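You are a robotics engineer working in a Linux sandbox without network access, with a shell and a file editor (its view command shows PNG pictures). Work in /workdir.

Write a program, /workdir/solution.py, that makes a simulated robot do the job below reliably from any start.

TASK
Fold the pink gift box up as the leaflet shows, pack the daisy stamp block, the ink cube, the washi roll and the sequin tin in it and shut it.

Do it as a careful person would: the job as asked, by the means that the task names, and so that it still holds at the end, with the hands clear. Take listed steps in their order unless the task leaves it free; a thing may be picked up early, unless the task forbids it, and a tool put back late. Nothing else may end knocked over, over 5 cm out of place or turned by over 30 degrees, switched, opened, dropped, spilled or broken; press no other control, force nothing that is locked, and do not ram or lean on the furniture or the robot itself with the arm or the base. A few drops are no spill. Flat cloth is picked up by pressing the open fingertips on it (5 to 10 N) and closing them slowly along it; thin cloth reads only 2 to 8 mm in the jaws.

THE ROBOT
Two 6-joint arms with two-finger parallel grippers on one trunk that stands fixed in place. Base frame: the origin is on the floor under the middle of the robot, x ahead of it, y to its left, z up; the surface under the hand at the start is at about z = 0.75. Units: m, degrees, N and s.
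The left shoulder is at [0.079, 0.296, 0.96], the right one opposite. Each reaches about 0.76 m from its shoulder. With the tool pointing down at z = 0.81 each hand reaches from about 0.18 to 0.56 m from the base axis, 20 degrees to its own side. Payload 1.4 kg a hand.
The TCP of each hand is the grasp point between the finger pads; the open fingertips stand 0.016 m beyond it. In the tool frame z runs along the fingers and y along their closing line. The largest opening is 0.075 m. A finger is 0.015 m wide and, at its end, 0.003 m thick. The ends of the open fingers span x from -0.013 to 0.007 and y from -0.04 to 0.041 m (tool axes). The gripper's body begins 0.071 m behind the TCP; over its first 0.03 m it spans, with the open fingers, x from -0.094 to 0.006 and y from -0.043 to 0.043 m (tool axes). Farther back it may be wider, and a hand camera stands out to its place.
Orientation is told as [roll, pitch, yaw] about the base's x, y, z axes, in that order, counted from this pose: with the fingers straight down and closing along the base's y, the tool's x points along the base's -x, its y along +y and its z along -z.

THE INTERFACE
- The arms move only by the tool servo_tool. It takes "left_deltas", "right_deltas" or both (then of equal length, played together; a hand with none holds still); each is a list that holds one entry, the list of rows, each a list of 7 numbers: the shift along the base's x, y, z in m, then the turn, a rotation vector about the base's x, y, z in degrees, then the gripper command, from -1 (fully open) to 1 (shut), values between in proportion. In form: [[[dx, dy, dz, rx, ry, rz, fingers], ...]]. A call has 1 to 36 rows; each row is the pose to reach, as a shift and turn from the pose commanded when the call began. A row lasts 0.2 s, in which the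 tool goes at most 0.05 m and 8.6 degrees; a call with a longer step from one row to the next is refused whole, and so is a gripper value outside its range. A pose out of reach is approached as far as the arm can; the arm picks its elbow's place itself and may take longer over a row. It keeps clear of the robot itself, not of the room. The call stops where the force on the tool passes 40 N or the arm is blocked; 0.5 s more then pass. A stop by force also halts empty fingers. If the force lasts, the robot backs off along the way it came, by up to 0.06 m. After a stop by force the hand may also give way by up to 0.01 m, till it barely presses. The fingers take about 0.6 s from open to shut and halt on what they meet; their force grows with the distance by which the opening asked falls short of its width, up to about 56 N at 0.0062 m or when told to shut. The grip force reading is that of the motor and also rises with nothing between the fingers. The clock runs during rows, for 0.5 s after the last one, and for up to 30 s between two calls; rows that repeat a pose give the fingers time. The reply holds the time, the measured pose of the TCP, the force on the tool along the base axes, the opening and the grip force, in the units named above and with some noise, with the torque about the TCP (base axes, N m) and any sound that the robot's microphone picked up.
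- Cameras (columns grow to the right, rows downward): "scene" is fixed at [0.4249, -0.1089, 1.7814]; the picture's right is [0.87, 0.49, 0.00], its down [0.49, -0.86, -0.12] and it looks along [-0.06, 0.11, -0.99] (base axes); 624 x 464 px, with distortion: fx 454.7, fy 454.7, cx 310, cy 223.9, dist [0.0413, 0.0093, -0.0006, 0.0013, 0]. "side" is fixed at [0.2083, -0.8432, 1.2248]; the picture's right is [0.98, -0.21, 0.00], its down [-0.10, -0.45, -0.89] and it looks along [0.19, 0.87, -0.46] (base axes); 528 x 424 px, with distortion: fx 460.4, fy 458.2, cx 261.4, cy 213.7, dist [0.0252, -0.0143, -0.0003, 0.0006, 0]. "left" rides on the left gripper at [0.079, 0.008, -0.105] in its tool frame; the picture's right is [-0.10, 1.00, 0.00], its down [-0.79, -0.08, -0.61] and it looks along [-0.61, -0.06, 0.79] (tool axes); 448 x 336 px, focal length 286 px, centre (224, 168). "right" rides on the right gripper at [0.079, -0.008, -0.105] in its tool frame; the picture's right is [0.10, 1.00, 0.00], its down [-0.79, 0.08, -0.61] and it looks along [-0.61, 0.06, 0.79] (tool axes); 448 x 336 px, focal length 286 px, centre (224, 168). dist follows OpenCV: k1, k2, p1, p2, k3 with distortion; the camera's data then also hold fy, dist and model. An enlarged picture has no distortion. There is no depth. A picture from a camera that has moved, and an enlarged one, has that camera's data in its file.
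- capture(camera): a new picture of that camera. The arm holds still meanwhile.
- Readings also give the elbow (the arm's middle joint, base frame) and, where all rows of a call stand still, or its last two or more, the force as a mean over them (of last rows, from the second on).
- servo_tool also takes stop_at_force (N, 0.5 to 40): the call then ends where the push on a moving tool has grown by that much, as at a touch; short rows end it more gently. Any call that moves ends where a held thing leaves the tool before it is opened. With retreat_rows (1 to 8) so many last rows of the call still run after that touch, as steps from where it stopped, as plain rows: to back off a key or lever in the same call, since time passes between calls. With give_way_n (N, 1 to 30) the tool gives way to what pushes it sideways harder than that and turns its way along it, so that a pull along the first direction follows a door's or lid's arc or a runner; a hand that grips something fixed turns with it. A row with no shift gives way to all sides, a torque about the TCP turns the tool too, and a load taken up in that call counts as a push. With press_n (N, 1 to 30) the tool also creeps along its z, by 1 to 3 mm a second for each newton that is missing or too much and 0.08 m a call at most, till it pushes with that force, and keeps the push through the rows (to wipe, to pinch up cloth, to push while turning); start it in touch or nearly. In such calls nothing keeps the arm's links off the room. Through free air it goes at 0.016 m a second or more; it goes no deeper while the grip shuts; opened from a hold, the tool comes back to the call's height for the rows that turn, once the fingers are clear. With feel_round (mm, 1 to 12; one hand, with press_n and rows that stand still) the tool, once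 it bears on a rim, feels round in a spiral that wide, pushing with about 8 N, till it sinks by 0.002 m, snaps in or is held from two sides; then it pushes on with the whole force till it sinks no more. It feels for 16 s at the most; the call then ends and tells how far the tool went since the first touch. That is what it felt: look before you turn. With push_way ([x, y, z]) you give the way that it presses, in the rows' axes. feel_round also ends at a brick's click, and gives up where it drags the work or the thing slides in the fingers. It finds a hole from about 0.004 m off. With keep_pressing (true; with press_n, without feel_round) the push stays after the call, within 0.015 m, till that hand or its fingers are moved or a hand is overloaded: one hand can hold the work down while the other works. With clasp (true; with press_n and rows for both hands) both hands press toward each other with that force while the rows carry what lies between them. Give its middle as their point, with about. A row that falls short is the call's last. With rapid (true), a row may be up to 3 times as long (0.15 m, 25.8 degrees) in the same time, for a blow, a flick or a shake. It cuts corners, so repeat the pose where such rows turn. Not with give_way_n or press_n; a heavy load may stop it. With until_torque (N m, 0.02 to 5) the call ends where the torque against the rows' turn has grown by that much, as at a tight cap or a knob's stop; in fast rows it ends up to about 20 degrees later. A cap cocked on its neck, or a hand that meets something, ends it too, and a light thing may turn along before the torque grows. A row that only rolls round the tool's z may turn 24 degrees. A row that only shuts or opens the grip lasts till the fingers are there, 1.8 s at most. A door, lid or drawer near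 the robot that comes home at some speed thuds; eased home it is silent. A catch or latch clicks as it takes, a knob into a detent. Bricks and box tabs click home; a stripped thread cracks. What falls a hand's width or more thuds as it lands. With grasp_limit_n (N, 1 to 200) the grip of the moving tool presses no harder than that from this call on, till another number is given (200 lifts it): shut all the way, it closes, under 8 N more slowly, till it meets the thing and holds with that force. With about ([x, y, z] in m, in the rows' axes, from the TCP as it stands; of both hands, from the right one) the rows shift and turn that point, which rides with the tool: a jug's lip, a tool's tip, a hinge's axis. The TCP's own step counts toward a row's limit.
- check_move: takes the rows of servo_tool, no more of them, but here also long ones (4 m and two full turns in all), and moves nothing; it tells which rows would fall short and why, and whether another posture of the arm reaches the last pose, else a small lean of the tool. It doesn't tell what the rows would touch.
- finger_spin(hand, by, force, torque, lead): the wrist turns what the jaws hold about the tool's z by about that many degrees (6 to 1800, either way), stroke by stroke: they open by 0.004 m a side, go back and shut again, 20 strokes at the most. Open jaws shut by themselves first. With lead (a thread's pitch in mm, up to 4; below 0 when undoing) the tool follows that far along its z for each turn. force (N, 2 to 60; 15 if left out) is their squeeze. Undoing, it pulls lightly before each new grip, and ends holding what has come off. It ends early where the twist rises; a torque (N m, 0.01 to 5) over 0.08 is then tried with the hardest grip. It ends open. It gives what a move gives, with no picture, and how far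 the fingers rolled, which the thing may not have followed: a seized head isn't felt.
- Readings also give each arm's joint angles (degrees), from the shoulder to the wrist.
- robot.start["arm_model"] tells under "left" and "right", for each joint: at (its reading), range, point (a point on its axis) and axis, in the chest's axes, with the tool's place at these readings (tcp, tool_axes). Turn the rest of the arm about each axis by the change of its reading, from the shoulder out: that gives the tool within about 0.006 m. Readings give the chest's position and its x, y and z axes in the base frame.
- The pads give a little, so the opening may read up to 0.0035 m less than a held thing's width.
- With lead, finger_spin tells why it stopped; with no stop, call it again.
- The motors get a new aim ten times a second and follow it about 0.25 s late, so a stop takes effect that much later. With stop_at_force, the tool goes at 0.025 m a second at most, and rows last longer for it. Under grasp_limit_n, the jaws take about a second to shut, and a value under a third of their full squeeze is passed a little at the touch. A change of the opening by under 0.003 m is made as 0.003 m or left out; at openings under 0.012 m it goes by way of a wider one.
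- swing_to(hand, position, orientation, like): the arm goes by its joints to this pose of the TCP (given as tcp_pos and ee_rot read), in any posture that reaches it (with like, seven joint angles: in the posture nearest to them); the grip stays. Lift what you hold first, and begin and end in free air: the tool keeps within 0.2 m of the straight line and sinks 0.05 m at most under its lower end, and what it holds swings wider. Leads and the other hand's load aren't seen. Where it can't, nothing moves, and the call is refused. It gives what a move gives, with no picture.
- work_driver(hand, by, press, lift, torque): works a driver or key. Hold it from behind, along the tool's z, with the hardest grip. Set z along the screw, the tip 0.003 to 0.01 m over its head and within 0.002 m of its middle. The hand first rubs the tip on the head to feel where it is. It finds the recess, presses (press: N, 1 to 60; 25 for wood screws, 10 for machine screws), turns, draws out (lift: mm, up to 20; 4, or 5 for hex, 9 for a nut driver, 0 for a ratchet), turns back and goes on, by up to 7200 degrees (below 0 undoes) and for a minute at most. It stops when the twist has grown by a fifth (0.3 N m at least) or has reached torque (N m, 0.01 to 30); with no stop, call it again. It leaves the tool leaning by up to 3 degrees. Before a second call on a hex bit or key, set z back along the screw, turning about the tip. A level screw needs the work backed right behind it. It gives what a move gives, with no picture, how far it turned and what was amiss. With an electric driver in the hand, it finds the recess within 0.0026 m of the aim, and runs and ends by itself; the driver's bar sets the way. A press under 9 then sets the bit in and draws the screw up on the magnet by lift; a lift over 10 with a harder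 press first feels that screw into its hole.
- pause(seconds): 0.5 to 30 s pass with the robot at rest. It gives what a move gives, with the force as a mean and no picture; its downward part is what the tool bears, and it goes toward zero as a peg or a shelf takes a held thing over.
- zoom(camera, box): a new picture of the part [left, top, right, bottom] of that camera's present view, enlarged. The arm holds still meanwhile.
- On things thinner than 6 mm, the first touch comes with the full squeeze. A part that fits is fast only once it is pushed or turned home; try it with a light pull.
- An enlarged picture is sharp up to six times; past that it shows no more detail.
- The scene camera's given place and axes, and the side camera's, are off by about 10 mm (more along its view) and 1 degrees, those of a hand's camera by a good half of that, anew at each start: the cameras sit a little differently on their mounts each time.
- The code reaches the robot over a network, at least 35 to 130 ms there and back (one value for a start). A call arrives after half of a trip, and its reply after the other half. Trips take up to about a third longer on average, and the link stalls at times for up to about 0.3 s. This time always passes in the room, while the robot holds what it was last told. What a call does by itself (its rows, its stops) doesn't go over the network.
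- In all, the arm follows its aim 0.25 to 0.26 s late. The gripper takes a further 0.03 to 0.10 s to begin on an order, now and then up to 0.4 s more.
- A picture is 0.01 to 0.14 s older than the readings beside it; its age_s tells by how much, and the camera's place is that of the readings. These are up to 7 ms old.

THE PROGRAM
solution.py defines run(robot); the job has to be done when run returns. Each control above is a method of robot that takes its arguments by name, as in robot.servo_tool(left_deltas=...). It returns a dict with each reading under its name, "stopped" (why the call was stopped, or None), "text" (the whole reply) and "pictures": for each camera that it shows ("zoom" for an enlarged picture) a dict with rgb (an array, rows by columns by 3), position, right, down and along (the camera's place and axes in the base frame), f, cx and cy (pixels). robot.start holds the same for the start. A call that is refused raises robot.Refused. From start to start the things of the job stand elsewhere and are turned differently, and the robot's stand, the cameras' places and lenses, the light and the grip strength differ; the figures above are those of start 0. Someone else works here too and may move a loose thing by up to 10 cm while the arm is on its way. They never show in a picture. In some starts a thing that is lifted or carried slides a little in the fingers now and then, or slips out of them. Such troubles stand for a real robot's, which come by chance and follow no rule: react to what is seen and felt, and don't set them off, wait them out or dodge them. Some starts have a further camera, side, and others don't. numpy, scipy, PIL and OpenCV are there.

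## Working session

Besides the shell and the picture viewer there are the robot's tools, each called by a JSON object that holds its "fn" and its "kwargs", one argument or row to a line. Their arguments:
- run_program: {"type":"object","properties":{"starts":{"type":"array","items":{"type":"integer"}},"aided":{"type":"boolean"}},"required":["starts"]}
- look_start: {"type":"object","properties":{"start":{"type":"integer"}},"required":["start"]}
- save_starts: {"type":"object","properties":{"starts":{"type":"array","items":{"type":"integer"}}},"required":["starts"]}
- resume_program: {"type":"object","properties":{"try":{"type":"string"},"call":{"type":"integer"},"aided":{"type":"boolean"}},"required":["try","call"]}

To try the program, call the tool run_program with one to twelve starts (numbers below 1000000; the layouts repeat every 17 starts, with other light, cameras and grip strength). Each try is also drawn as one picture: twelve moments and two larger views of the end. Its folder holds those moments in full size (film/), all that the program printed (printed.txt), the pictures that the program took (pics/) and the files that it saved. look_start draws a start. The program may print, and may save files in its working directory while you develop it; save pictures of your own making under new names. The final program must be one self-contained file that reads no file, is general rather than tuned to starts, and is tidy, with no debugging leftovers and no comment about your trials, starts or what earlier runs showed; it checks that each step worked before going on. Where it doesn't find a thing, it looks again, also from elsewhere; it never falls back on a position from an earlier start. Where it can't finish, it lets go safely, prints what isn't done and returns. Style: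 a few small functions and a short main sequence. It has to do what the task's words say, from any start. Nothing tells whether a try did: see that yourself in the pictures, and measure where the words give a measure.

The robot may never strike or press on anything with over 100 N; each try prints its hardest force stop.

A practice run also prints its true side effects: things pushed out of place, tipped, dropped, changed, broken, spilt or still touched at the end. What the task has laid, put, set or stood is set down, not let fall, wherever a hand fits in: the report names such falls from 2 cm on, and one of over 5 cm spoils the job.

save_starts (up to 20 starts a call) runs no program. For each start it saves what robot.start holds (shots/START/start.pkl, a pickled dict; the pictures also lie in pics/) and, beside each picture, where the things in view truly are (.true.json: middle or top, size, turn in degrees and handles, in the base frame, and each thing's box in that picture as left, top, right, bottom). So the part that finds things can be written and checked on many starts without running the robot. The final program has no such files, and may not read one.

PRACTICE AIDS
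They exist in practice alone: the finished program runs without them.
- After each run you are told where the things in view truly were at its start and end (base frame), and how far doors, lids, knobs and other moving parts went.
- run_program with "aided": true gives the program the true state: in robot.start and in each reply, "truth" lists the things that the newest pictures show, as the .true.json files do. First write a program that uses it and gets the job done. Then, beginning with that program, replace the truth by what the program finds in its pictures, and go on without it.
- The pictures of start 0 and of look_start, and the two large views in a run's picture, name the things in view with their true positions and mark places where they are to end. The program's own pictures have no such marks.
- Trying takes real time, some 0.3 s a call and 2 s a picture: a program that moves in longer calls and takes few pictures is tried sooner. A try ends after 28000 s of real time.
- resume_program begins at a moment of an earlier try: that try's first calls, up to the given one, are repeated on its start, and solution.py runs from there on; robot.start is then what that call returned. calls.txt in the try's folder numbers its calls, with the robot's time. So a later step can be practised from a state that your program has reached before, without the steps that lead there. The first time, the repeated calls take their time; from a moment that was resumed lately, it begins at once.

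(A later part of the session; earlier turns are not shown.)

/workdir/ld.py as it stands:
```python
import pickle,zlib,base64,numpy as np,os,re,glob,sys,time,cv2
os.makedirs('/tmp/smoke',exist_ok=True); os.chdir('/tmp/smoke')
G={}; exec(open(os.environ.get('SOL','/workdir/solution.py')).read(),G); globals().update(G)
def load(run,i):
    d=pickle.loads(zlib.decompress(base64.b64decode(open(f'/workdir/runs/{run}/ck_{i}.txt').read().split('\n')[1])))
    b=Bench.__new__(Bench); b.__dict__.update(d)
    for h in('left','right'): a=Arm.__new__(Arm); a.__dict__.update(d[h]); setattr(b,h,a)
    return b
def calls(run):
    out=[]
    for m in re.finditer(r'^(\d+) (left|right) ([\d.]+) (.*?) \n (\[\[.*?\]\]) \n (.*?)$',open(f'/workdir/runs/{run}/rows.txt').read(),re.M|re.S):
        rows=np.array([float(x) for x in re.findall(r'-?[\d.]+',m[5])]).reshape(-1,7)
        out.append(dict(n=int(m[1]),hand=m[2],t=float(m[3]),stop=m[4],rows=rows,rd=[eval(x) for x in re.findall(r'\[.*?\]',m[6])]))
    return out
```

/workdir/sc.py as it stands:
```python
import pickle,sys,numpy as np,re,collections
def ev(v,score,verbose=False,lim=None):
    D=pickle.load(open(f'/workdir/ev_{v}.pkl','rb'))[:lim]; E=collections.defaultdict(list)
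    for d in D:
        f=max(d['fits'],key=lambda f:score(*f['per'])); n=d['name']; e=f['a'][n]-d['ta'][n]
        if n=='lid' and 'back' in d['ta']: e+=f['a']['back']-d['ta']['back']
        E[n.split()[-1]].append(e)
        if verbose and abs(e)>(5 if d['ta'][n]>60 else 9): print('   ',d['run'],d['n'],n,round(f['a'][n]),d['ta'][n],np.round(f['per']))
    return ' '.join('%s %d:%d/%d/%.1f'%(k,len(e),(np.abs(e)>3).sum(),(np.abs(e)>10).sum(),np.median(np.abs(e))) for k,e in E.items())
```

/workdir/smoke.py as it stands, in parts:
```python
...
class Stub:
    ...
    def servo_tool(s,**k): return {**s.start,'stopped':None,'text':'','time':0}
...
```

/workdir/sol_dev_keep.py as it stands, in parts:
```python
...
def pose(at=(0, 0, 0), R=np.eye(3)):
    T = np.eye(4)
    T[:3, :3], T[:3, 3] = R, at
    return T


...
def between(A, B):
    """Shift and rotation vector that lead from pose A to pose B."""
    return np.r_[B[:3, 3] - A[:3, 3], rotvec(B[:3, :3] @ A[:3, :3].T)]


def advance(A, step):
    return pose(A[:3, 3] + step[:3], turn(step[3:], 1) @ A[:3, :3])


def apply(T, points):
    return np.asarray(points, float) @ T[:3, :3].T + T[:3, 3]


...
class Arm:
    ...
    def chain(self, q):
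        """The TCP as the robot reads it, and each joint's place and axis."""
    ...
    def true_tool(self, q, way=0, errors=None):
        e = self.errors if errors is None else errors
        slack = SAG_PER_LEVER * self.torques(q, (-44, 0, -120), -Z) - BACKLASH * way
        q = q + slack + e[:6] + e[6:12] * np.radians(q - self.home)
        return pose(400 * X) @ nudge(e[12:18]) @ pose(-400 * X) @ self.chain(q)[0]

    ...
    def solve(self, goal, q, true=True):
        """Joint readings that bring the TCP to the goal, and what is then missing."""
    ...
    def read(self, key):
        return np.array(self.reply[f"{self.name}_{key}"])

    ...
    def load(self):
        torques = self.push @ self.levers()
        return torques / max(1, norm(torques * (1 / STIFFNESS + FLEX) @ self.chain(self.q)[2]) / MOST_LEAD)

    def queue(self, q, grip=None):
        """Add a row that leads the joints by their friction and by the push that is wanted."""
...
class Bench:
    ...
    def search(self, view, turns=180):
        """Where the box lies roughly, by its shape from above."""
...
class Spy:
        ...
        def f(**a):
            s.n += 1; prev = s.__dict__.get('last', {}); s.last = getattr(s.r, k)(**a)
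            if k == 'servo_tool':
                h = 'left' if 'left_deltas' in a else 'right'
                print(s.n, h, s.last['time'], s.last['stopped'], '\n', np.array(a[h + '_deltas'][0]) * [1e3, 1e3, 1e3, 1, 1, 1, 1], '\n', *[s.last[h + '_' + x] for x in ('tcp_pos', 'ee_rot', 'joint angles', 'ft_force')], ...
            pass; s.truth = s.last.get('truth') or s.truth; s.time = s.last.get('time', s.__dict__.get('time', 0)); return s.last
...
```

{"fn": "resume_program", "kwargs": {
  "try": "112_start44",
  "call": 218
}}

```text
start 44: the program ran to its end; ended at 521 s after 46 calls; force stops 0; side effects: kit box is still touched; picture: runs/115_start44/film.png
truly, at the start (base frame, m): pink gift box middle [0.477, -0.131, 0.751], turned 176.0 degrees; daisy stamp block middle [0.346, 0.18, 0.768], turned 109.0 degrees; pink gift box inside top [0.477, -0.133, 0.753], turned 176.0 degrees; ink cube middle [0.326, 0.258, 0.768], turned 99.0 degrees; washi roll middle [0.433, 0.203, 0.768], turned -75.0 degrees; sequin tin middle [0.413, 0.281, 0.767], turned 115.0 degrees; pink gift box right side middle [0.357, -0.123, 0.751], turned to 0.0 degrees (shut 90.0, open 0.0); pink gift box right front ear middle [0.365, -0.011, 0.751], turned to -0.0 degrees (shut 90.0, open 0.0); order board middle [0.38, 0.231, 0.754], turned 105.0 degrees; pink gift box right back ear middle [0.349, -0.233, 0.751], turned to 0.0 degrees (shut 90.0, open 0.0); pink gift box front wall middle [0.485, -0.021, 0.751], turned to -0.0 degrees (shut 90.0, open 0.0); pink gift box wall top middle [0.487, 0.006, 0.751], turned to -0.0 degrees (shut 90.0, open 0.0); pink gift box inner wall middle [0.489, 0.033, 0.751], turned to 0.0 degrees (shut 90.0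, open 0.0); pink gift box back wall middle [0.469, -0.242, 0.751], turned to -0.0 degrees (shut 90.0, open 0.0); pink gift box right lid wing middle [0.351, -0.342, 0.751], turned to 0.0 degrees (shut 90.0, open 0.0); pink gift box left side middle [0.597, -0.14, 0.751], turned to 0.0 degrees (shut 90.0, open 0.0)
truly, at the end (base frame, m): pink gift box middle [0.386, -0.213, 0.751], turned 168.0 degrees; daisy stamp block middle [0.346, 0.18, 0.768], turned 109.0 degrees; pink gift box inside top [0.386, -0.215, 0.753], turned 168.0 degrees; ink cube middle [0.326, 0.258, 0.768], turned 99.0 degrees; washi roll middle [0.433, 0.203, 0.768], turned -75.0 degrees; sequin tin middle [0.413, 0.281, 0.767], turned 115.0 degrees; pink gift box right side middle [0.289, -0.192, 0.775], turned to 83.1 degrees (shut 90.0, open 0.0); pink gift box right back ear middle [0.265, -0.299, 0.775], turned to 0.3 degrees (shut 90.0, open 0.0); pink gift box back wall middle [0.362, -0.321, 0.752], turned to 0.0 degrees (shut 90.0, open 0.0); pink gift box right front ear middle [0.313, -0.082, 0.775], turned to 0.3 degrees (shut 90.0, open 0.0); pink gift box front wall middle [0.41, -0.105, 0.752], turned to 0.0 degrees (shut 90.0, open 0.0); pink gift box right lid wing middle [0.231, -0.403, 0.752], turned to 0.0 degrees (shut 90.0, open 0.0); pink gift box left side middle [0.482, -0.234, 0.776], turned to 85.0 degrees (shut 90.0, open 0.0); pink gift box lid middle [0.34, -0.424, 0.752], turned to -0.0 degrees (shut 90.0, open 0.0); pink gift box wall top middle [0.416, -0.078, 0.752], turned to -0.0 degrees (shut 90.0, open 0.0); pink gift box left back ear middle [0.462, -0.342, 0.775], turned to -6.3 degrees (shut 90.0, open 0.0)
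truly, parts that move: pink gift box right side turns from 90 (shut) to 0 (open) degrees: 0 at the start, 0 to 83.1 on the way, 83.1 at the end; pink gift box right front ear turns from 90 (shut) to 0 (open) degrees: -0 at the start, -0 to 0.3 on the way, 0.3 at the end; pink gift box right back ear turns from 90 (shut) to 0 (open) degrees: 0 at the start, 0 to 0.3 on the way, 0.3 at the end; pink gift box front wall turns from 90 (shut) to 0 (open) degrees: -0 at the start, -0 to -0 on the way, 0 at the end; pink gift box wall top turns from 90 (shut) to 0 (open) degrees: -0 at the start, -0 to -0 on the way, -0 at the end; pink gift box inner wall turns from 90 (shut) to 0 (open) degrees: 0 at the start, 0 to 0 on the way, 0 at the end; pink gift box back wall turns from 90 (shut) to 0 (open) degrees: -0 at the start, -0 to -0 on the way, 0 at the end; pink gift box right lid wing turns from 90 (shut) to 0 (open) degrees: 0 at the start, 0 to 0 on the way, 0 at the end
dup4 430.6 stopped in row 10 (right hand): the arm was blocked (ha [0.3087, -0.2301, 0.7752] [12.0, 3.4, 79.7] [-0.5, 1.8, 6.6]
torque 433.2 None [0.304, -0.231, 0.7737] [13.0, 3.8, 79.9] [-0.2, -1.1, 28.9]
about 438.0 stopped in row 10 (right hand): the arm was blocked (ha [0.3088, -0.2307, 0.776] [12.3, 3.7, 79.7] [0.4, 1.7, 5.7]
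give 440.6 None [0.3044, -0.2317, 0.7741] [13.3, 4.1, 79.8] [0.0, -0.4, 27.4]
[4, 0, 0] 446.7 stopped in row 10 (right hand): the arm was blocked (ha [0.3068, -0.2306, 0.776] [13.6, 0.0, 79.6] [-0.3, 1.4, 6.3]
[-4, 0, 0] 452.5 stopped in row 10 (right hand): the arm was blocked (ha [0.2977, -0.2323, 0.7793] [14.3, 8.7, 79.8] [0.5, 1.8, 6.3]
[0, 4, 0] 458.2 stopped in row 10 (right hand): the arm was blocked (ha [0.294, -0.2347, 0.7839] [19.8, 6.9, 80.4] [-0.1, 1.9, 6.9]
[0, -4, 0] 463.5 None [0.2842, -0.2365, 0.7775] [14.5, 5.5, 80.0] [-0.7, -0.1, 27.5]
[0, -8, 0] 470.5 None [0.283, -0.2364, 0.7754] [10.8, 4.8, 79.6] [-0.2, 0.4, 26.1]
[0, 0, 10] 477.5 None [0.2859, -0.2354, 0.78] [17.7, 6.0, 89.4] [0.9, -0.2, 26.7]
[0, 0, -10] 485.0 stopped in row 10 (right hand): the arm was blocked (ha [0.2886, -0.2361, 0.7821] [17.4, 6.8, 71.0] [0.3, 1.5, 7.2]
share 0.6 488.9 None [0.2841, -0.2349, 0.7826] [18.3, 6.4, 80.2] [2.1, 1.0, 18.7]
share 0.7 493.2 None [0.2845, -0.2345, 0.783] [18.2, 6.6, 80.6] [0.6, -0.2, 22.0]
share 0.8 497.7 None [0.2829, -0.2353, 0.783] [18.5, 7.1, 80.9] [0.7, 0.7, 25.9]
share 0.9 502.0 None [0.2817, -0.2362, 0.7822] [18.8, 7.3, 81.0] [1.9, 0.4, 27.4]
norot 506.3 None [0.2801, -0.2369, 0.7764] [10.9, 10.6, 81.7] [1.4, 1.2, 27.4]
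noroty 510.6 None [0.2811, -0.2377, 0.7786] [14.7, 6.7, 81.1] [1.6, 0.9, 29.9]
norotx 514.9 None [0.2818, -0.2369, 0.7812] [18.1, 11.6, 82.0] [2.9, 0.3, 27.0]
nox 519.2 None [0.2854, -0.2371, 0.785] [21.6, 9.2, 81.6] [0.7, 2.6, 27.5]
```

```bash
cd /workdir && cat > solution.py <<'E'
import numpy as np
R=np.array([[-10.5,1.8,-11.1,1.1,2.4,-0.1],[-15.3,3.2,-15.9,1.8,3.5,-0.3],[-20.3,4.5,-20.5,2.5,4.6,-0.4],[-25.4,5.8,-24.9,3.2,5.7,-0.6],[-30.5,7.1,-29.2,3.9,6.8,-0.7],[-35.7,8.4,-33.4,4.6,7.9,-0.9]])
def run(robot):
    def go(tag,rows,g=-1,k=dict(until_torque=5,grasp_limit_n=25)):
        try: r=robot.servo_tool(right_deltas=[[list(np.array(x)/[1e3,1e3,1e3,1,1,1])+[g] for x in rows]],**k)
        except robot.Refused as e: print(tag,'REF',e); return
        if tag: print(tag,r['time'],str(r['stopped'])[:75],r['right_tcp_pos'],r['right_ft_force'],r['right_opening'],[l for l in r['text'].split('\n') if not l.startswith(('time','left','right_','right j','chest','stops so'))])
        return r['stopped']
    def back(): go('',[-R[-1]*t for t in np.linspace(0.2,1,6)])
    for n in (0,4,8):
        if go('dup%d'%n,list(R)+[R[-1]]*n): continue
        if go(' tiny',[0.01*R[-1]]) or go(' noturn',[-0.01*R[-1]*[1,1,1,0,0,0]]) or go(' still',[0*R[0]]*2): continue
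        back()
    go('plain',list(R)+[R[-1]]*4,k={})
    go('hard',[R[-1]*t for t in np.linspace(0.2,1.8,16)])
    go('up',[[0,0,30,0,0,0]]); go('grip',[[0]*6],g=0); go('grip',[[0]*6],g=-1,k={}); go('fast',[[0,0,40,0,0,8],[0,0,80,0,0,16]]);go('fast',[[0,0,40,0,0,8],[0,0,80,0,0,16]],k={})
E
```

```text
(no output)
```

{"fn": "resume_program", "kwargs": {
  "try": "112_start44",
  "call": 218
}}

```text
start 44: the program ran to its end; ended at 451 s after 14 calls; force stops 1, the hardest at 45 N; side effects: none; picture: runs/116_start44/film.png
truly, at the start (base frame, m): pink gift box middle [0.477, -0.131, 0.751], turned 176.0 degrees; daisy stamp block middle [0.346, 0.18, 0.768], turned 109.0 degrees; pink gift box inside top [0.477, -0.133, 0.753], turned 176.0 degrees; ink cube middle [0.326, 0.258, 0.768], turned 99.0 degrees; washi roll middle [0.433, 0.203, 0.768], turned -75.0 degrees; sequin tin middle [0.413, 0.281, 0.767], turned 115.0 degrees; pink gift box right side middle [0.357, -0.123, 0.751], turned to 0.0 degrees (shut 90.0, open 0.0); pink gift box right front ear middle [0.365, -0.011, 0.751], turned to -0.0 degrees (shut 90.0, open 0.0); order board middle [0.38, 0.231, 0.754], turned 105.0 degrees; pink gift box right back ear middle [0.349, -0.233, 0.751], turned to 0.0 degrees (shut 90.0, open 0.0); pink gift box front wall middle [0.485, -0.021, 0.751], turned to -0.0 degrees (shut 90.0, open 0.0); pink gift box wall top middle [0.487, 0.006, 0.751], turned to -0.0 degrees (shut 90.0, open 0.0); pink gift box inner wall middle [0.489, 0.033, 0.751], turned to 0.0 degrees (shut 90.0, open 0.0); pink gift box back wall middle [0.469, -0.242, 0.751], turned to -0.0 degrees (shut 90.0, open 0.0); pink gift box right lid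 wing middle [0.351, -0.342, 0.751], turned to 0.0 degrees (shut 90.0, open 0.0); pink gift box left side middle [0.597, -0.14, 0.751], turned to 0.0 degrees (shut 90.0, open 0.0)
truly, at the end (base frame, m): pink gift box middle [0.387, -0.213, 0.752], turned 168.0 degrees; daisy stamp block middle [0.346, 0.18, 0.768], turned 109.0 degrees; pink gift box inside top [0.386, -0.214, 0.753], turned 168.0 degrees; ink cube middle [0.326, 0.258, 0.768], turned 99.0 degrees; washi roll middle [0.433, 0.203, 0.768], turned -75.0 degrees; sequin tin middle [0.413, 0.281, 0.767], turned 115.0 degrees; pink gift box right side middle [0.29, -0.191, 0.776], turned to 83.2 degrees (shut 90.0, open 0.0); pink gift box right back ear middle [0.266, -0.299, 0.775], turned to 0.3 degrees (shut 90.0, open 0.0); pink gift box right front ear middle [0.314, -0.081, 0.775], turned to 0.3 degrees (shut 90.0, open 0.0); pink gift box back wall middle [0.363, -0.321, 0.752], turned to 0.0 degrees (shut 90.0, open 0.0); pink gift box left side middle [0.483, -0.234, 0.776], turned to 85.0 degrees (shut 90.0, open 0.0); pink gift box front wall middle [0.411, -0.104, 0.752], turned to 0.0 degrees (shut 90.0, open 0.0); pink gift box left back ear middle [0.462, -0.342, 0.775], turned to -6.2 degrees (shut 90.0, open 0.0); pink gift box wall top middle [0.416, -0.078, 0.752], turned to -0.0 degrees (shut 90.0, open 0.0); pink gift box right lid wing middle [0.231, -0.403, 0.752], turned to 0.0 degrees (shut 90.0, open 0.0); pink gift box inner wall middle [0.422, -0.051, 0.752], turned to -0.0 degrees (shut 90.0, open 0.0)
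truly, parts that move: pink gift box right side turns from 90 (shut) to 0 (open) degrees: 0 at the start, 0 to 83.5 on the way, 83.2 at the end; pink gift box right front ear turns from 90 (shut) to 0 (open) degrees: -0 at the start, -0 to 0.3 on the way, 0.3 at the end; pink gift box right back ear turns from 90 (shut) to 0 (open) degrees: 0 at the start, 0 to 0.3 on the way, 0.3 at the end; pink gift box front wall turns from 90 (shut) to 0 (open) degrees: -0 at the start, -0 to -0 on the way, 0 at the end; pink gift box wall top turns from 90 (shut) to 0 (open) degrees: -0 at the start, -0 to -0 on the way, -0 at the end; pink gift box inner wall turns from 90 (shut) to 0 (open) degrees: 0 at the start, 0 to 0 on the way, -0 at the end; pink gift box back wall turns from 90 (shut) to 0 (open) degrees: -0 at the start, -0 to -0 on the way, 0 at the end; pink gift box right lid wing turns from 90 (shut) to 0 (open) degrees: 0 at the start, 0 to 0 on the way, 0 at the end
dup0 429.9 stopped in row 6 (right hand): the arm was blocked (hand on something outsi [0.3087, -0.2301, 0.7752] [0.1, 1.4, 6.0] 0.075 ['stopped in row 6 (right hand): the arm was blocked (hand on something outside); the commanded pose is now the measured one']
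dup4 432.4 None [0.304, -0.2307, 0.7737] [-0.5, -0.5, 28.1] 0.0748 []
 tiny 433.1 None [0.304, -0.2307, 0.7737] [-0.1, -0.3, 28.8] 0.0748 []
 noturn 433.9 None [0.3041, -0.2311, 0.7737] [-0.8, -0.2, 28.6] 0.0748 []
 still 434.9 None [0.3041, -0.2311, 0.7737] [-0.6, 0.8, 28.8] 0.0748 []
dup8 440.5 stopped in row 14 (right hand): the arm was blocked (hand on something outs [0.3086, -0.2304, 0.7758] [-0.3, 0.9, 6.5] 0.0748 ['stopped in row 14 (right hand): the arm was blocked (hand on something outside); the commanded pose is now the measured one']
plain 443.0 None [0.3043, -0.2318, 0.774] [0.4, 1.5, 28.3] 0.0748 []
hard 444.4 stopped in row 5 (right hand): the force on the tool passed its limit at 45 [0.309, -0.23, 0.7754] [0.5, 1.7, 6.0] 0.0748 ['stopped in row 5 (right hand): the force on the tool passed its limit at 45 N (the readings are from after the stop); the commanded pose is now the measured one']
up 445.2 None [0.3028, -0.2329, 0.7964] [-1.1, 0.3, -0.3] 0.075 []
grip 447.5 None [0.2999, -0.2344, 0.7994] [-0.1, 0.1, -1.6] 0.0391 []
grip 448.5 None [0.3, -0.2344, 0.7995] [-0.5, -0.2, 0.1] 0.075 []
fast 449.6 None [0.3021, -0.2289, 0.8783] [-1.1, 0.3, -0.5] 0.075 []
fast 450.6 None [0.3104, -0.2248, 0.9572] [-0.5, -0.2, 0.2] 0.075 []
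```

```bash
cd /workdir && cp sol_dev_keep.py solution.py; tail -qn 1 evC.txt; cat > t1.py <<'E'
exec(open('/workdir/sc.py').read())
for nm,s in (('ext.5',lambda a,b,c,d,e:c-.5*d),('ext.7',lambda a,b,c,d,e:c-.7*d),('ext.7p',lambda a,b,c,d,e:c-.7*d-.2*e),('ext1',lambda a,b,c,d,e:c-d)): print(nm,ev('C',s))
ev('C',lambda a,b,c,d,e:c-.7*d,True)
D=pickle.load(open('/workdir/ev_C.pkl','rb'))
print(np.percentile([max(f['per'][2]-.7*f['per'][3] for f in d['fits']) for d in D],[0,1,5,50]))
for d in D:
    if 'ear' in d['name']:
        g=[f['per'][2]-.7*f['per'][3] for f in d['fits'] if f['a'][d['name']]>72]; b=[f['per'][2]-.7*f['per'][3] for f in d['fits'] if f['a'][d['name']]<=72]
        if max(g)-max(b)<6: print(d['run'],d['n'],d['name'],d['ta'][d['name']],round(max(g)-max(b),1))
E
python3 - < t1.py
```

```text
done 614 1877.8022153377533
ext.5 side 234:5/1/0.4 ear 102:6/0/0.7 top 25:1/0/0.9 wing 164:6/1/0.6 flap 42:2/0/0.8 back 36:0/0/0.4 lid 11:2/2/1.9
ext.7 side 234:5/1/0.4 ear 102:6/0/0.6 top 25:1/0/0.9 wing 164:6/1/0.6 flap 42:2/0/0.8 back 36:0/0/0.4 lid 11:2/2/1.9
ext.7p side 234:5/1/0.4 ear 102:6/0/0.7 top 25:1/0/0.9 wing 164:6/1/0.6 flap 42:2/0/0.7 back 36:0/0/0.4 lid 11:2/2/1.9
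ext1 side 234:5/1/0.4 ear 102:7/0/0.7 top 25:1/0/0.8 wing 164:7/1/0.6 flap 42:2/0/0.9 back 36:0/0/0.4 lid 11:3/3/2.6
    111_start44 6 far side 78 86.4 [330. 201. 119.  69.   6.]
    111_start44 36 far wing 37 0.9 [429. 235. 137.  82.  13.]
    111_start49 17 near front ear 84 89.6 [383. 111. 122.  38.   1.]
    111_start51 52 lid 57 0.0 [104. 317.  36.  65.   2.]
    111_start55 16 near side 63 84.7 [387. 157. 143.  64.   9.]
    111_start55 47 lid 77 -0.3 [ 82. 250.  23.  67.   1.]
[-23.82579546  39.97536602  86.36270358 130.22422577]
112_start44 8 near side 25.7 -89.9
112_start44 9 near side 40.9 -88.7
112_start44 28 near wing 0.1 -48.2
112_start44 29 near wing 0.1 -42.9
112_start44 30 near wing 0.1 -46.4
112_start44 31 near wing 34.3 -71.7
112_start44 32 near wing 34.3 -42.3
112_start44 33 near wing 34.3 -36.4
112_start44 34 near wing 34.3 -40.1
112_start44 35 near wing 34.3 -39.3
112_start44 36 near wing 34.3 -46.9
112_start44 37 near wing 56.9 -72.5Traceback (most recent call last):
  File "<stdin>", line 9, in <module>
ValueError: max() iterable argument is empty
```

```bash
cd /workdir && cat > t1.py <<'E'
exec(open('/workdir/ld.py').read())
F=[]
for run in sorted(os.listdir('/workdir/runs')):
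    if not run.startswith(('112','111','108')): continue
    b=load(run,1); a=b.right; cmd=a.tool; q=a.home
    for c in calls(run):
        if c['hand']!='right':
            if c['stop']!='None': cmd=a.chain(q)[0]
            continue
        q0=q; q=np.array(c['rd'][2])[JOINTS]; m=re.search(r'row (\d+)',c['stop'])
        r=c['rows'][int(m[1])-1 if m else -1]; cmd=advance(cmd,r[:6])
        B='block' in c['stop']; T=a.chain(q0)[0]
        if norm(between(T,a.chain(q)[0]))<10 and norm(r[:3])>1 and (B or not m) and norm(between(T,cmd)[:3])>20:
            F.append(dict(run=run[-2:],B=B,q=q0,cmd=cmd,T=T,Tt=inv(b.to_mine)@a.true_tool(q0),r=r,f=c['rd'][3],qc=a.solve(cmd,q0,False)[0],e=a.errors))
        if m: cmd=a.chain(q)[0]
pickle.dump(F,open('/workdir/blk.pkl','wb'))
B=np.array([f['B'] for f in F]); print(len(F),B.sum())
def test(n,fn):
    v=np.array([fn(f) for f in F]); auc=(v[B][:,None]>v[~B]).mean(); print(n,'auc %.3f'%auc,np.percentile(v[B],[0,5,50,100]),np.percentile(v[~B],[0,50,95,99,100]))
for k in 'T','Tt':
    e=lambda f:between(f[k],f['cmd'])
    test(k+' pos',lambda f:norm(e(f)[:3])); test(k+' rot',lambda f:norm(e(f)[3:]))
    for fr in 'cmd','T','Tt':
        test(k+' perp '+fr,lambda f:norm((e(f)[:3]@f[fr][:3,:3])[:2]))
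        test(k+' z '+fr,lambda f:(e(f)[:3]@f[fr][:3,:3])[2])
    for L in -100,-186: test(k+' pt%d'%L,lambda f:norm(apply(f[k],L*Z)-apply(f['cmd'],L*Z)))
E
python3 - < t1.py
```

```text
3370 217
T pos auc 0.806 [30.  39.7 74.9 94.3] [ 20.   38.3  82.   97.8 123.2]
T rot auc 0.823 [ 6.6  7.8  9.3 13.2] [ 0.2  4.5 13.1 17.2 23.4]
T perp cmd auc 0.654 [13.  13.5 18.4 69.4] [  0.6  13.9  54.3  69.4 116.6]
T z cmd auc 0.803 [15.4 26.3 73.4 92.5] [-30.4  30.2  74.4  89.9 103. ]
T perp T auc 0.729 [19.6 23.6 31.  77.5] [  1.4  17.3  62.8  78.  123.1]
T z T auc 0.789 [12.2 21.7 70.6 88.2] [-31.6  25.1  71.2  84.5  97.5]
T perp Tt auc 0.778 [22.  30.6 36.  78.4] [  1.3  20.   63.6  78.2 122.7]
T z Tt auc 0.749 [10.2 18.3 67.9 84.9] [-31.3  24.6  69.6  83.9  99. ]
T pt-100 auc 0.793 [20.6 29.9 72.6 91.1] [  5.4  33.1  76.3  89.8 102.6]
T pt-186 auc 0.788 [17.3 25.9 72.7 90.8] [  5.4  31.8  73.9  87.8 101. ]
Tt pos auc 0.813 [32.1 42.4 75.3 93.4] [ 14.1  39.4  82.7  97.5 127. ]
Tt rot auc 0.924 [12.7 13.7 15.  19.5] [ 0.2  8.6 16.4 19.9 27.2]
Tt perp cmd auc 0.661 [12.4 13.7 19.3 69.3] [  1.9  15.3  55.5  69.8 115.1]
Tt z cmd auc 0.801 [16.6 27.2 73.1 92. ] [-28.8  31.2  74.9  89.6 103.9]
Tt perp T auc 0.732 [22.7 24.4 29.9 79. ] [  1.9  18.2  63.5  77.6 126.7]
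Tt z T auc 0.789 [13.9 23.  70.9 88.1] [-30.6  26.   71.6  84.9  98.2]
Tt perp Tt auc 0.782 [27.  31.9 37.6 80.1] [  0.7  21.1  63.7  77.2 127. ]
Tt z Tt auc 0.737 [11.4 17.9 67.7 84.8] [-30.6  25.1  70.4  83.4  99.7]
Tt pt-100 auc 0.776 [18.8 28.1 71.6 89.2] [  9.6  32.6  76.6  88.5 104.5]
Tt pt-186 auc 0.779 [18.9 28.4 74.7 92.1] [  9.1  33.6  75.3  88.2 103. ]
```

```bash
cd /workdir && cat > t1.py <<'E'
exec(open('/workdir/ld.py').read())
F=pickle.load(open('/workdir/blk.pkl','rb'))
seen=set()
for f in F:
    e=between(f['Tt'],f['cmd']); 
    key=(f['B'],tuple((f['q']/25).round()))
    if (norm(e[3:])>15.5 or f['B']) and key not in seen:
        seen.add(key); print(f['run'],'B' if f['B'] else '-','%.1f'%norm(e[3:]),e.round(),'tool',(e[3:]@f['cmd'][:3,:3]).round(),'r',f['r'][:6].round(),f['q'].round())
E
python3 - < t1.py | sed 's/  */ /g; s/\. / /g; s/\.\]/]/g' | sort -k2,2 -s | head -60
```

```text
27 - 20.6 [-55 -23 -52 -6 20 3] tool [-2 20 -3] r [-36 -13 8 -3 9 0] [15 63 58 66 90 -8]
27 - 19.2 [-60 -27 -30 -5 18 3] tool [-2 19 -3] r [-14 -5 3 -0 1 -0] [15 61 62 63 90 -8]
27 - 19.0 [-61 -26 -19 -4 18 3] tool [-2 19 -3] r [-2 -1 -1 1 -2 -0] [14 50 83 56 90 -9]
27 - 20.3 [-67 -28 -16 -5 20 3] tool [-2 20 -3] r [-9 -4 2 -0 0 0] [14 47 90 51 90 -9]
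27 - 16.0 [-33 -6 -21 1 16 2] tool [-16 2 -2] r [-29 5 -12 4 9 -1] [ 27 24 131 34 89 -53]
27 - 18.3 [-64 4 -45 0 18 4] tool [-18 3 3] r [-59 -4 -30 -2 11 1] [ -8 29 120 36 70 -89]
27 - 27.2 [-59 -64 -87 -22 16 1] tool [25 8 8] r [-66 -62 -78 -20 11 -0] [ 15 41 118 -0 47 35]
27 - 17.2 [-34 -36 -54 -12 10 7] tool [14 9 -3] r [-28 -38 -41 -12 3 4] [ -4 34 118 32 68 5]
27 - 17.0 [-54 13 -22 0 17 2] tool [17 -0 -2] r [-39 -3 -9 -3 9 1] [-27 16 144 25 89 62]
27 - 18.2 [-58 11 -24 -1 18 3] tool [18 -2 -3] r [-6 -1 -2 -1 1 0] [-27 16 144 26 89 63]
34 - 16.3 [ 51 13 -73 7 -14 2] tool [13 -6 -8] r [ 54 12 -73 8 -16 4] [ 17 49 96 73 71 -66]
36 - 22.2 [-52 -56 -87 -21 8 -4] tool [22 -0 5] r [-52 -60 -88 -21 10 -3] [ 16 38 122 -10 47 38]
37 - 19.0 [ 55 12 -91 6 -18 3] tool [16 -6 -9] r [ 59 10 -86 7 -16 3] [ 8 57 80 81 78 -74]
37 - 17.8 [-43 -15 -36 -6 17 -0] tool [17 -7 -0] r [ 6 -6 1 -2 7 1] [-22 26 129 22 89 69]
37 - 16.8 [ 37 -22 -86 -10 -13 -2] tool [-13 -6 8] r [ 6 -2 -10 -1 -2 -0] [-15 62 70 84 100 79]
38 - 18.2 [-58 -12 -32 -4 17 -7] tool [-0 17 7] r [-40 -12 7 -3 9 0] [10 42 98 45 89 3]
38 - 16.6 [-50 3 -38 0 16 -5] tool [-13 2 10] r [-8 0 -6 -0 2 0] [-11 29 120 36 70 -86]
39 - 16.4 [-36 7 -27 5 15 -2] tool [-16 -2 2] r [4 3 4 4 8 1] [ 28 20 138 20 94 -45]
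42 - 16.1 [-72 -3 -15 -4 16 -1] tool [-1 16 1] r [-10 -1 2 -0 2 -0] [ 6 32 116 31 93 -10]
44 - 15.9 [-41 4 -70 -0 16 2] tool [16 -0 -3] r [ -5 0 -10 0 2 -0] [-15 47 88 47 92 74]
44 - 16.9 [-30 3 -74 -2 17 1] tool [17 -2 -2] r [12 -1 -4 -2 2 -0] [-15 48 87 48 92 74]
48 - 15.6 [-71 -21 -36 -4 15 4] tool [-2 15 -4] r [-17 -5 3 -0 2 -0] [ 13 58 67 54 92 -14]
51 - 16.6 [-81 -4 -26 -1 17 -1] tool [-5 16 1] r [-10 0 2 0 2 -0] [ 16 37 106 36 90 -3]
55 - 23.1 [-79 -14 -6 -3 22 -6] tool [-3 22 7] r [-3 -1 1 -0 1 0] [ 10 35 111 39 89 0]
55 - 24.8 [-84 -4 -93 8 23 -2] tool [-23 6 -6] r [-89 4 -83 7 22 3] [ 24 40 126 -14 137 -34]
55 - 19.0 [-27 49 2 13 13 1] tool [-9 13 10] r [19 15 15 3 -5 1] [ 4 12 130 9 70 25]
44 - 18.8 [-58 -25 -31 -4 18 3] tool [-3 18 -2] r [-14 -5 3 -0 1 -0] [15 61 62 62 89 -9]
44 - 16.0 [-48 -7 -84 -1 15 4] tool [-15 1 -4] r [-44 2 -58 3 8 -1] [ 20 46 90 45 92 -70]
58 - 17.6 [-65 4 -53 1 18 -0] tool [-16 2 6] r [-52 -3 -34 -2 10 1] [-10 31 117 38 69 -88]
60 - 21.5 [-45 -54 -81 -19 10 -4] tool [20 2 7] r [-47 -54 -82 -20 7 -2] [ 13 37 124 -5 45 36]
64 - 15.7 [ 52 -17 -77 -13 -8 -4] tool [-9 -7 11] r [ 49 -17 -84 -10 -14 -3] [-18 52 91 81 104 80]
64 - 15.8 [-41 -3 -31 -6 15 -2] tool [15 -5 3] r [-41 -7 -30 -4 9 1] [-23 26 125 38 95 70]
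27 B 16.8 [-40 14 -16 0 17 3] tool [17 -0 -3] r [-33 -3 -11 -4 10 0] [-26 19 138 32 91 64]
27 B 16.3 [-43 16 -17 0 16 3] tool [16 -0 -2] r [-5 0 -2 -0 1 0] [-25 21 136 35 91 64]
37 B 15.0 [ 33 -20 -82 -10 -11 -2] tool [-11 -6 8] r [ 6 -2 -12 -1 -2 -0] [-15 62 70 84 100 79]
38 B 13.1 [-30 -1 -12 3 11 -7] tool [-11 -0 7] r [-36 5 -12 4 8 -1] [ 26 18 142 24 91 -47]
38 B 19.4 [-63 5 -38 0 18 -6] tool [-15 3 12] r [-53 -0 -30 -2 11 1] [-12 29 120 37 69 -86]
44 B 15.5 [-46 5 -73 -0 15 2] tool [15 -0 -2] r [-34 -7 -56 -4 6 1] [-15 53 78 58 91 74]
44 B 15.0 [-41 -2 -80 -3 15 2] tool [15 -3 -1] r [-32 -13 -59 -5 6 1] [-17 55 75 60 87 72]
44 B 17.0 [-45 0 -43 2 16 5] tool [-16 2 -5] r [-39 9 -28 5 8 -1] [ 22 30 119 42 86 -59]
44 B 19.1 [-64 5 -52 0 19 4] tool [-19 3 3] r [-55 -3 -29 -2 11 1] [ -9 29 120 37 70 -90]
44 B 15.8 [-49 16 -29 1 15 3] tool [16 1 -3] r [-40 -2 -12 -3 8 1] [-27 18 142 25 88 62]
44 B 16.7 [-47 11 -29 -1 16 3] tool [17 -1 -2] r [-34 -9 -16 -5 8 1] [-29 19 140 27 86 60]
44 B 19.0 [-58 10 -33 -1 19 4] tool [19 -2 -4] r [-43 -8 -21 -5 9 2] [-23 26 127 40 93 66]
55 B 17.0 [-50 -4 -25 2 15 -7] tool [-15 1 7] r [-41 8 -15 4 9 -2] [ 22 22 133 31 88 -50]
58 B 16.1 [-45 -5 -18 2 15 -4] tool [-16 1 4] r [-39 7 -17 5 9 -1] [ 24 24 130 33 87 -53]
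```

```bash
cd /workdir && cat > t1.py <<'E'
exec(open('/workdir/ld.py').read())
a=load('112_start44',1).right; a.q=np.array([21.7,30.3,119,42.6,86.5,-58.]); a.finger=-1; a.gap=75; a.way=0*a.way; a.trim=0*a.trim; T=a.chain(a.q)[0]; L=[]
for h in 0,1,2,3,4,0,2,3:
    a.push=np.array([h,0,-24.]); a.rows=[]; a.queue(a.q); g=a.rows[0][0]; L.append((h,between(T,g).round(2).tolist())); print(h,between(T,g),norm(between(a.true_tool(a.q),g)[3:]))
open('/workdir/solution.py','w').write('''
import numpy as np
def run(robot):
    def go(tag,rows):
        r=robot.servo_tool(right_deltas=[[list(np.array(x)/[1e3,1e3,1e3,1,1,1])+[-1] for x in rows]])
        if tag: print(tag,r['time'],str(r['stopped'])[:55],r['right_tcp_pos'],r['right_ee_rot'],r['right_ft_force'])
        return r['stopped']
    for h,e in %r:
        e=np.array(e)
        if not go(h+0.001,[e*min(1,t/6) for t in range(1,11)]) and not go(' tiny',[0.01*e]): go('',[-1.01*e*t/6 for t in range(1,7)])
'''%L)
E
SOL=/workdir/sol_dev_keep.py python3 - < t1.py
```

```text
0 [-34.9   9.3 -31.    4.8   7.7  -1.1] 14.557677531758271
1 [-25.5  11.  -32.6   5.2   5.6  -0.6] 12.655804787181554
2 [-15.9  12.8 -34.    5.6   3.5  -0.1] 10.846694226111431
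3 [ -6.3  14.6 -35.    6.    1.4   0.4] 9.18396295552134
4 [  3.4  16.4 -35.6   6.4  -0.7   0.8] 7.760592209889625
0 [-34.9   9.3 -31.    4.8   7.7  -1.1] 14.557677531758271
2 [-15.9  12.8 -34.    5.6   3.5  -0.1] 10.846694226111431
3 [ -6.3  14.6 -35.    6.    1.4   0.4] 9.18396295552134
```

{"fn": "resume_program", "kwargs": {
  "try": "112_start44",
  "call": 218
}}

```text
start 44: the program ran to its end; ended at 468 s after 24 calls; force stops 0; side effects: kit box is still touched; picture: runs/117_start44/film.png
truly, at the start (base frame, m): pink gift box middle [0.477, -0.131, 0.751], turned 176.0 degrees; daisy stamp block middle [0.346, 0.18, 0.768], turned 109.0 degrees; pink gift box inside top [0.477, -0.133, 0.753], turned 176.0 degrees; ink cube middle [0.326, 0.258, 0.768], turned 99.0 degrees; washi roll middle [0.433, 0.203, 0.768], turned -75.0 degrees; sequin tin middle [0.413, 0.281, 0.767], turned 115.0 degrees; pink gift box right side middle [0.357, -0.123, 0.751], turned to 0.0 degrees (shut 90.0, open 0.0); pink gift box right front ear middle [0.365, -0.011, 0.751], turned to -0.0 degrees (shut 90.0, open 0.0); order board middle [0.38, 0.231, 0.754], turned 105.0 degrees; pink gift box right back ear middle [0.349, -0.233, 0.751], turned to 0.0 degrees (shut 90.0, open 0.0); pink gift box front wall middle [0.485, -0.021, 0.751], turned to -0.0 degrees (shut 90.0, open 0.0); pink gift box wall top middle [0.487, 0.006, 0.751], turned to -0.0 degrees (shut 90.0, open 0.0); pink gift box inner wall middle [0.489, 0.033, 0.751], turned to 0.0 degrees (shut 90.0, open 0.0); pink gift box back wall middle [0.469, -0.242, 0.751], turned to -0.0 degrees (shut 90.0, open 0.0); pink gift box right lid wing middle [0.351, -0.342,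 0.751], turned to 0.0 degrees (shut 90.0, open 0.0); pink gift box left side middle [0.597, -0.14, 0.751], turned to 0.0 degrees (shut 90.0, open 0.0)
truly, at the end (base frame, m): pink gift box middle [0.387, -0.212, 0.751], turned 168.0 degrees; daisy stamp block middle [0.346, 0.18, 0.768], turned 109.0 degrees; pink gift box inside top [0.386, -0.214, 0.753], turned 168.0 degrees; ink cube middle [0.326, 0.258, 0.768], turned 99.0 degrees; washi roll middle [0.433, 0.203, 0.768], turned -75.0 degrees; sequin tin middle [0.413, 0.281, 0.767], turned 115.0 degrees; pink gift box right side middle [0.289, -0.191, 0.775], turned to 83.1 degrees (shut 90.0, open 0.0); pink gift box right back ear middle [0.266, -0.299, 0.775], turned to 0.3 degrees (shut 90.0, open 0.0); pink gift box back wall middle [0.363, -0.321, 0.752], turned to 0.0 degrees (shut 90.0, open 0.0); pink gift box right front ear middle [0.314, -0.081, 0.775], turned to 0.3 degrees (shut 90.0, open 0.0); pink gift box front wall middle [0.41, -0.104, 0.752], turned to 0.0 degrees (shut 90.0, open 0.0); pink gift box left side middle [0.483, -0.234, 0.776], turned to 85.0 degrees (shut 90.0, open 0.0); pink gift box wall top middle [0.416, -0.078, 0.752], turned to -0.0 degrees (shut 90.0, open 0.0); pink gift box right lid wing middle [0.232, -0.403, 0.752], turned to 0.0 degrees (shut 90.0, open 0.0); pink gift box left back ear middle [0.462, -0.342, 0.775], turned to -6.2 degrees (shut 90.0, open 0.0); pink gift box lid middle [0.34, -0.424, 0.752], turned to -0.0 degrees (shut 90.0, open 0.0)
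truly, parts that move: pink gift box right side turns from 90 (shut) to 0 (open) degrees: 0 at the start, 0 to 83.1 on the way, 83.1 at the end; pink gift box right front ear turns from 90 (shut) to 0 (open) degrees: -0 at the start, -0 to 0.3 on the way, 0.3 at the end; pink gift box right back ear turns from 90 (shut) to 0 (open) degrees: 0 at the start, 0 to 0.3 on the way, 0.3 at the end; pink gift box front wall turns from 90 (shut) to 0 (open) degrees: -0 at the start, -0 to -0 on the way, 0 at the end; pink gift box wall top turns from 90 (shut) to 0 (open) degrees: -0 at the start, -0 to -0 on the way, -0 at the end; pink gift box inner wall turns from 90 (shut) to 0 (open) degrees: 0 at the start, 0 to 0 on the way, 0 at the end; pink gift box back wall turns from 90 (shut) to 0 (open) degrees: -0 at the start, -0 to -0 on the way, 0 at the end; pink gift box right lid wing turns from 90 (shut) to 0 (open) degrees: 0 at the start, 0 to 0 on the way, 0 at the end
0.001 430.1 None [0.3046, -0.2307, 0.7746] [12.7, 3.5, 79.8] [1.3, -0.8, 27.2]
 tiny 430.9 None [0.3046, -0.2307, 0.7746] [12.7, 3.5, 79.8] [0.6, -1.0, 27.9]
1.001 435.2 None [0.306, -0.2302, 0.7744] [12.6, 3.4, 79.8] [-0.2, -0.1, 27.6]
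 tiny 436.0 None [0.306, -0.2302, 0.7744] [12.6, 3.4, 79.8] [-1.5, 0.0, 27.9]
2.001 440.3 None [0.3081, -0.23, 0.7753] [12.1, 3.2, 79.7] [-2.0, 0.8, 29.3]
 tiny 441.0 None [0.3081, -0.2297, 0.7755] [12.1, 3.2, 79.7] [-1.2, -0.7, 28.5]
3.001 445.3 None [0.309, -0.2298, 0.7758] [11.9, 3.2, 79.7] [-3.2, 0.6, 28.3]
 tiny 446.1 None [0.3088, -0.2296, 0.7756] [11.9, 3.2, 79.8] [-2.4, -1.2, 27.8]
4.001 450.4 None [0.3097, -0.2297, 0.7756] [11.7, 3.2, 79.8] [-3.2, -0.6, 28.1]
 tiny 451.1 None [0.3097, -0.2297, 0.7756] [11.7, 3.2, 79.8] [-3.5, -0.6, 27.7]
0.001 455.4 None [0.3049, -0.2316, 0.7738] [12.6, 3.8, 79.9] [0.1, 0.0, 26.8]
 tiny 456.2 None [0.3049, -0.2317, 0.7737] [12.7, 3.8, 79.9] [-0.3, 0.0, 27.2]
2.001 460.5 None [0.3081, -0.2303, 0.7753] [12.0, 3.4, 79.9] [-1.3, -0.5, 28.9]
 tiny 461.3 None [0.3079, -0.23, 0.775] [12.0, 3.4, 79.9] [-0.8, 0.8, 28.9]
3.001 465.6 None [0.3094, -0.23, 0.7757] [11.8, 3.3, 79.9] [-2.4, -0.1, 29.1]
 tiny 466.3 None [0.3094, -0.2301, 0.7757] [11.8, 3.3, 79.9] [-2.1, -0.1, 28.1]
```

```bash
cd /workdir && sed -i 's/for h in 0,1,2,3,4,0,2,3:/for h,fz in (0,29),(2,29),(3,30),(-2,18),(-1,16),(-1,24),(1,30):/; s/np.array(\[h,0,-24.\])/np.array([h,0,-1.*fz])/' t1.py && SOL=/workdir/sol_dev_keep.py python3 - < t1.py
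```

```text
0 [-42.6  11.1 -36.6   5.8   9.3  -1.5] 16.29753743301751
2 [-23.6  14.6 -40.1   6.7   5.1  -0.4] 12.629737472004255
3 [-15.6  16.7 -42.5   7.2   3.3   0.1] 11.329288161178797
-2 [-44.5   3.6 -20.1   2.8   9.9  -1.8] 16.542363282725468
-1 [-32.3   4.5 -19.8   2.8   7.2  -1.2] 13.854253233302506
-1 [-44.3   7.5 -29.    4.4   9.7  -1.7] 16.52103491735587
1 [-34.7  13.2 -39.6   6.5   7.5  -1. ] 14.77543117452746
```

{"fn": "resume_program", "kwargs": {
  "try": "112_start44",
  "call": 218
}}

```text
start 44: the program ran to its end; ended at 458 s after 16 calls; force stops 0; side effects: kit box is still touched; picture: runs/118_start44/film.png
truly, at the start (base frame, m): pink gift box middle [0.477, -0.131, 0.751], turned 176.0 degrees; daisy stamp block middle [0.346, 0.18, 0.768], turned 109.0 degrees; pink gift box inside top [0.477, -0.133, 0.753], turned 176.0 degrees; ink cube middle [0.326, 0.258, 0.768], turned 99.0 degrees; washi roll middle [0.433, 0.203, 0.768], turned -75.0 degrees; sequin tin middle [0.413, 0.281, 0.767], turned 115.0 degrees; pink gift box right side middle [0.357, -0.123, 0.751], turned to 0.0 degrees (shut 90.0, open 0.0); pink gift box right front ear middle [0.365, -0.011, 0.751], turned to -0.0 degrees (shut 90.0, open 0.0); order board middle [0.38, 0.231, 0.754], turned 105.0 degrees; pink gift box right back ear middle [0.349, -0.233, 0.751], turned to 0.0 degrees (shut 90.0, open 0.0); pink gift box front wall middle [0.485, -0.021, 0.751], turned to -0.0 degrees (shut 90.0, open 0.0); pink gift box wall top middle [0.487, 0.006, 0.751], turned to -0.0 degrees (shut 90.0, open 0.0); pink gift box inner wall middle [0.489, 0.033, 0.751], turned to 0.0 degrees (shut 90.0, open 0.0); pink gift box back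 wall middle [0.469, -0.242, 0.751], turned to -0.0 degrees (shut 90.0, open 0.0); pink gift box right lid wing middle [0.351, -0.342, 0.751], turned to 0.0 degrees (shut 90.0, open 0.0); pink gift box left side middle [0.597, -0.14, 0.751], turned to 0.0 degrees (shut 90.0, open 0.0)
truly, at the end (base frame, m): pink gift box middle [0.386, -0.212, 0.751], turned 168.0 degrees; daisy stamp block middle [0.346, 0.18, 0.768], turned 109.0 degrees; pink gift box inside top [0.386, -0.214, 0.753], turned 168.0 degrees; ink cube middle [0.326, 0.258, 0.768], turned 99.0 degrees; washi roll middle [0.433, 0.203, 0.768], turned -75.0 degrees; sequin tin middle [0.413, 0.281, 0.767], turned 115.0 degrees; pink gift box right side middle [0.289, -0.191, 0.775], turned to 83.1 degrees (shut 90.0, open 0.0); pink gift box right back ear middle [0.266, -0.299, 0.775], turned to 0.3 degrees (shut 90.0, open 0.0); pink gift box back wall middle [0.362, -0.321, 0.752], turned to 0.0 degrees (shut 90.0, open 0.0); pink gift box right front ear middle [0.314, -0.081, 0.775], turned to 0.3 degrees (shut 90.0, open 0.0); pink gift box front wall middle [0.41, -0.104, 0.752], turned to 0.0 degrees (shut 90.0, open 0.0); pink gift box left side middle [0.483, -0.234, 0.776], turned to 85.0 degrees (shut 90.0, open 0.0); pink gift box wall top middle [0.416, -0.078, 0.752], turned to -0.0 degrees (shut 90.0, open 0.0); pink gift box right lid wing middle [0.231, -0.403, 0.752], turned to 0.0 degrees (shut 90.0, open 0.0); pink gift box left back ear middle [0.462, -0.342, 0.775], turned to -6.2 degrees (shut 90.0, open 0.0); pink gift box lid middle [0.34, -0.424, 0.752], turned to -0.0 degrees (shut 90.0, open 0.0)
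truly, parts that move: pink gift box right side turns from 90 (shut) to 0 (open) degrees: 0 at the start, 0 to 83.1 on the way, 83.1 at the end; pink gift box right front ear turns from 90 (shut) to 0 (open) degrees: -0 at the start, -0 to 0.3 on the way, 0.3 at the end; pink gift box right back ear turns from 90 (shut) to 0 (open) degrees: 0 at the start, 0 to 0.3 on the way, 0.3 at the end; pink gift box front wall turns from 90 (shut) to 0 (open) degrees: -0 at the start, -0 to -0 on the way, 0 at the end; pink gift box wall top turns from 90 (shut) to 0 (open) degrees: -0 at the start, -0 to -0 on the way, -0 at the end; pink gift box inner wall turns from 90 (shut) to 0 (open) degrees: 0 at the start, 0 to 0 on the way, 0 at the end; pink gift box back wall turns from 90 (shut) to 0 (open) degrees: -0 at the start, -0 to -0 on the way, 0 at the end; pink gift box right lid wing turns from 90 (shut) to 0 (open) degrees: 0 at the start, 0 to 0 on the way, 0 at the end
0.001 430.6 stopped in row 10 (right hand): the arm was blocked (ha [0.3086, -0.2301, 0.7751] [12.0, 3.3, 79.7] [0.5, 1.6, 5.9]
2.001 433.2 None [0.3043, -0.2307, 0.7734] [12.8, 3.5, 79.8] [-1.5, -0.5, 31.3]
 tiny 434.4 stopped in row 1 (right hand): the arm was blocked (han [0.3089, -0.2299, 0.775] [11.8, 3.3, 79.7] [-0.7, 1.5, 6.1]
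3.001 437.0 None [0.3066, -0.2307, 0.7736] [12.5, 3.4, 79.7] [-2.2, -0.3, 33.8]
 tiny 437.8 None [0.3052, -0.2311, 0.7733] [12.6, 3.5, 79.7] [-1.8, -0.1, 34.2]
-1.999 442.1 None [0.3056, -0.2309, 0.7766] [12.5, 3.6, 79.8] [1.6, -0.2, 22.5]
 tiny 442.8 None [0.3056, -0.2309, 0.7766] [12.5, 3.6, 79.8] [0.6, 0.2, 22.3]
-0.999 447.1 None [0.3072, -0.2305, 0.7759] [12.2, 3.4, 79.8] [1.0, 0.5, 19.9]
 tiny 447.9 None [0.3073, -0.2305, 0.7759] [12.2, 3.4, 79.8] [0.9, -0.4, 18.8]
-0.999 452.2 None [0.3042, -0.2316, 0.7743] [12.9, 3.8, 79.8] [0.6, -0.1, 26.1]
 tiny 452.9 None [0.3042, -0.2316, 0.7743] [12.9, 3.8, 79.8] [0.5, 0.0, 27.0]
1.001 457.7 stopped in row 10 (right hand): the arm was blocked (ha [0.309, -0.2301, 0.7753] [11.9, 3.4, 79.7] [-0.2, 1.7, 5.4]
```

```bash
cd /workdir && cat > t1.py <<'E'
exec(open('/workdir/ld.py').read())
a=load('112_start44',1).right; a.q=np.array([21.7,30.3,119,42.6,86.5,-58.]); a.finger=-1; a.gap=75; a.way=0*a.way; a.trim=0*a.trim; T=a.chain(a.q)[0]; L=[]
T=pose((20,270,0))@T; a.q=a.solve(T,a.q,False)[0]
for fz in 6,10,14,18,22,26:
    a.push=np.array([0,0,-1.*fz]); a.rows=[]; a.queue(a.q); g=a.rows[0][0]; L.append((fz,between(T,g).round(2).tolist())); print(fz,between(T,g))
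open('/workdir/solution.py','w').write('''
import numpy as np
def run(robot):
    def go(tag,rows):
        r=robot.servo_tool(right_deltas=[[list(np.array(x)/[1e3,1e3,1e3,1,1,1])+[-1] for x in rows]])
        if tag: print(tag,r['time'],str(r['stopped'])[:85],r['right_tcp_pos'],r['right_ee_rot'],r['right_ft_force'])
        return r['stopped']
    go('move',[[0,0,z,0,0,0] for z in (20,45,70,90)]+[[2*k,27*k,90,0,0,0] for k in range(1,11)]+[[20,270,z,0,0,0] for z in (60,30,10,0,-5,-8)])
    for h,e in %r:
        e=np.array(e)
        if not go(h+0.001,[e*min(1,t/6) for t in range(1,11)]) and not go(' tiny',[0.02*e]): go('',[-1.02*e*t/6 for t in range(1,7)])
'''%L)
E
SOL=/workdir/sol_dev_keep.py python3 - < t1.py
```

```text
6 [ -6.4  -3.7 -19.5  -0.8   1.9   0. ]
10 [-11.1  -6.6 -32.2  -1.3   3.1   0.1]
14 [-16.   -9.8 -44.9  -1.8   4.4   0.1]
18 [-21.1 -13.3 -57.3  -2.3   5.6   0. ]
22 [-26.5 -17.1 -69.6  -2.8   6.9   0. ]
26 [-32.1 -21.2 -81.6  -3.3   8.2  -0. ]
```

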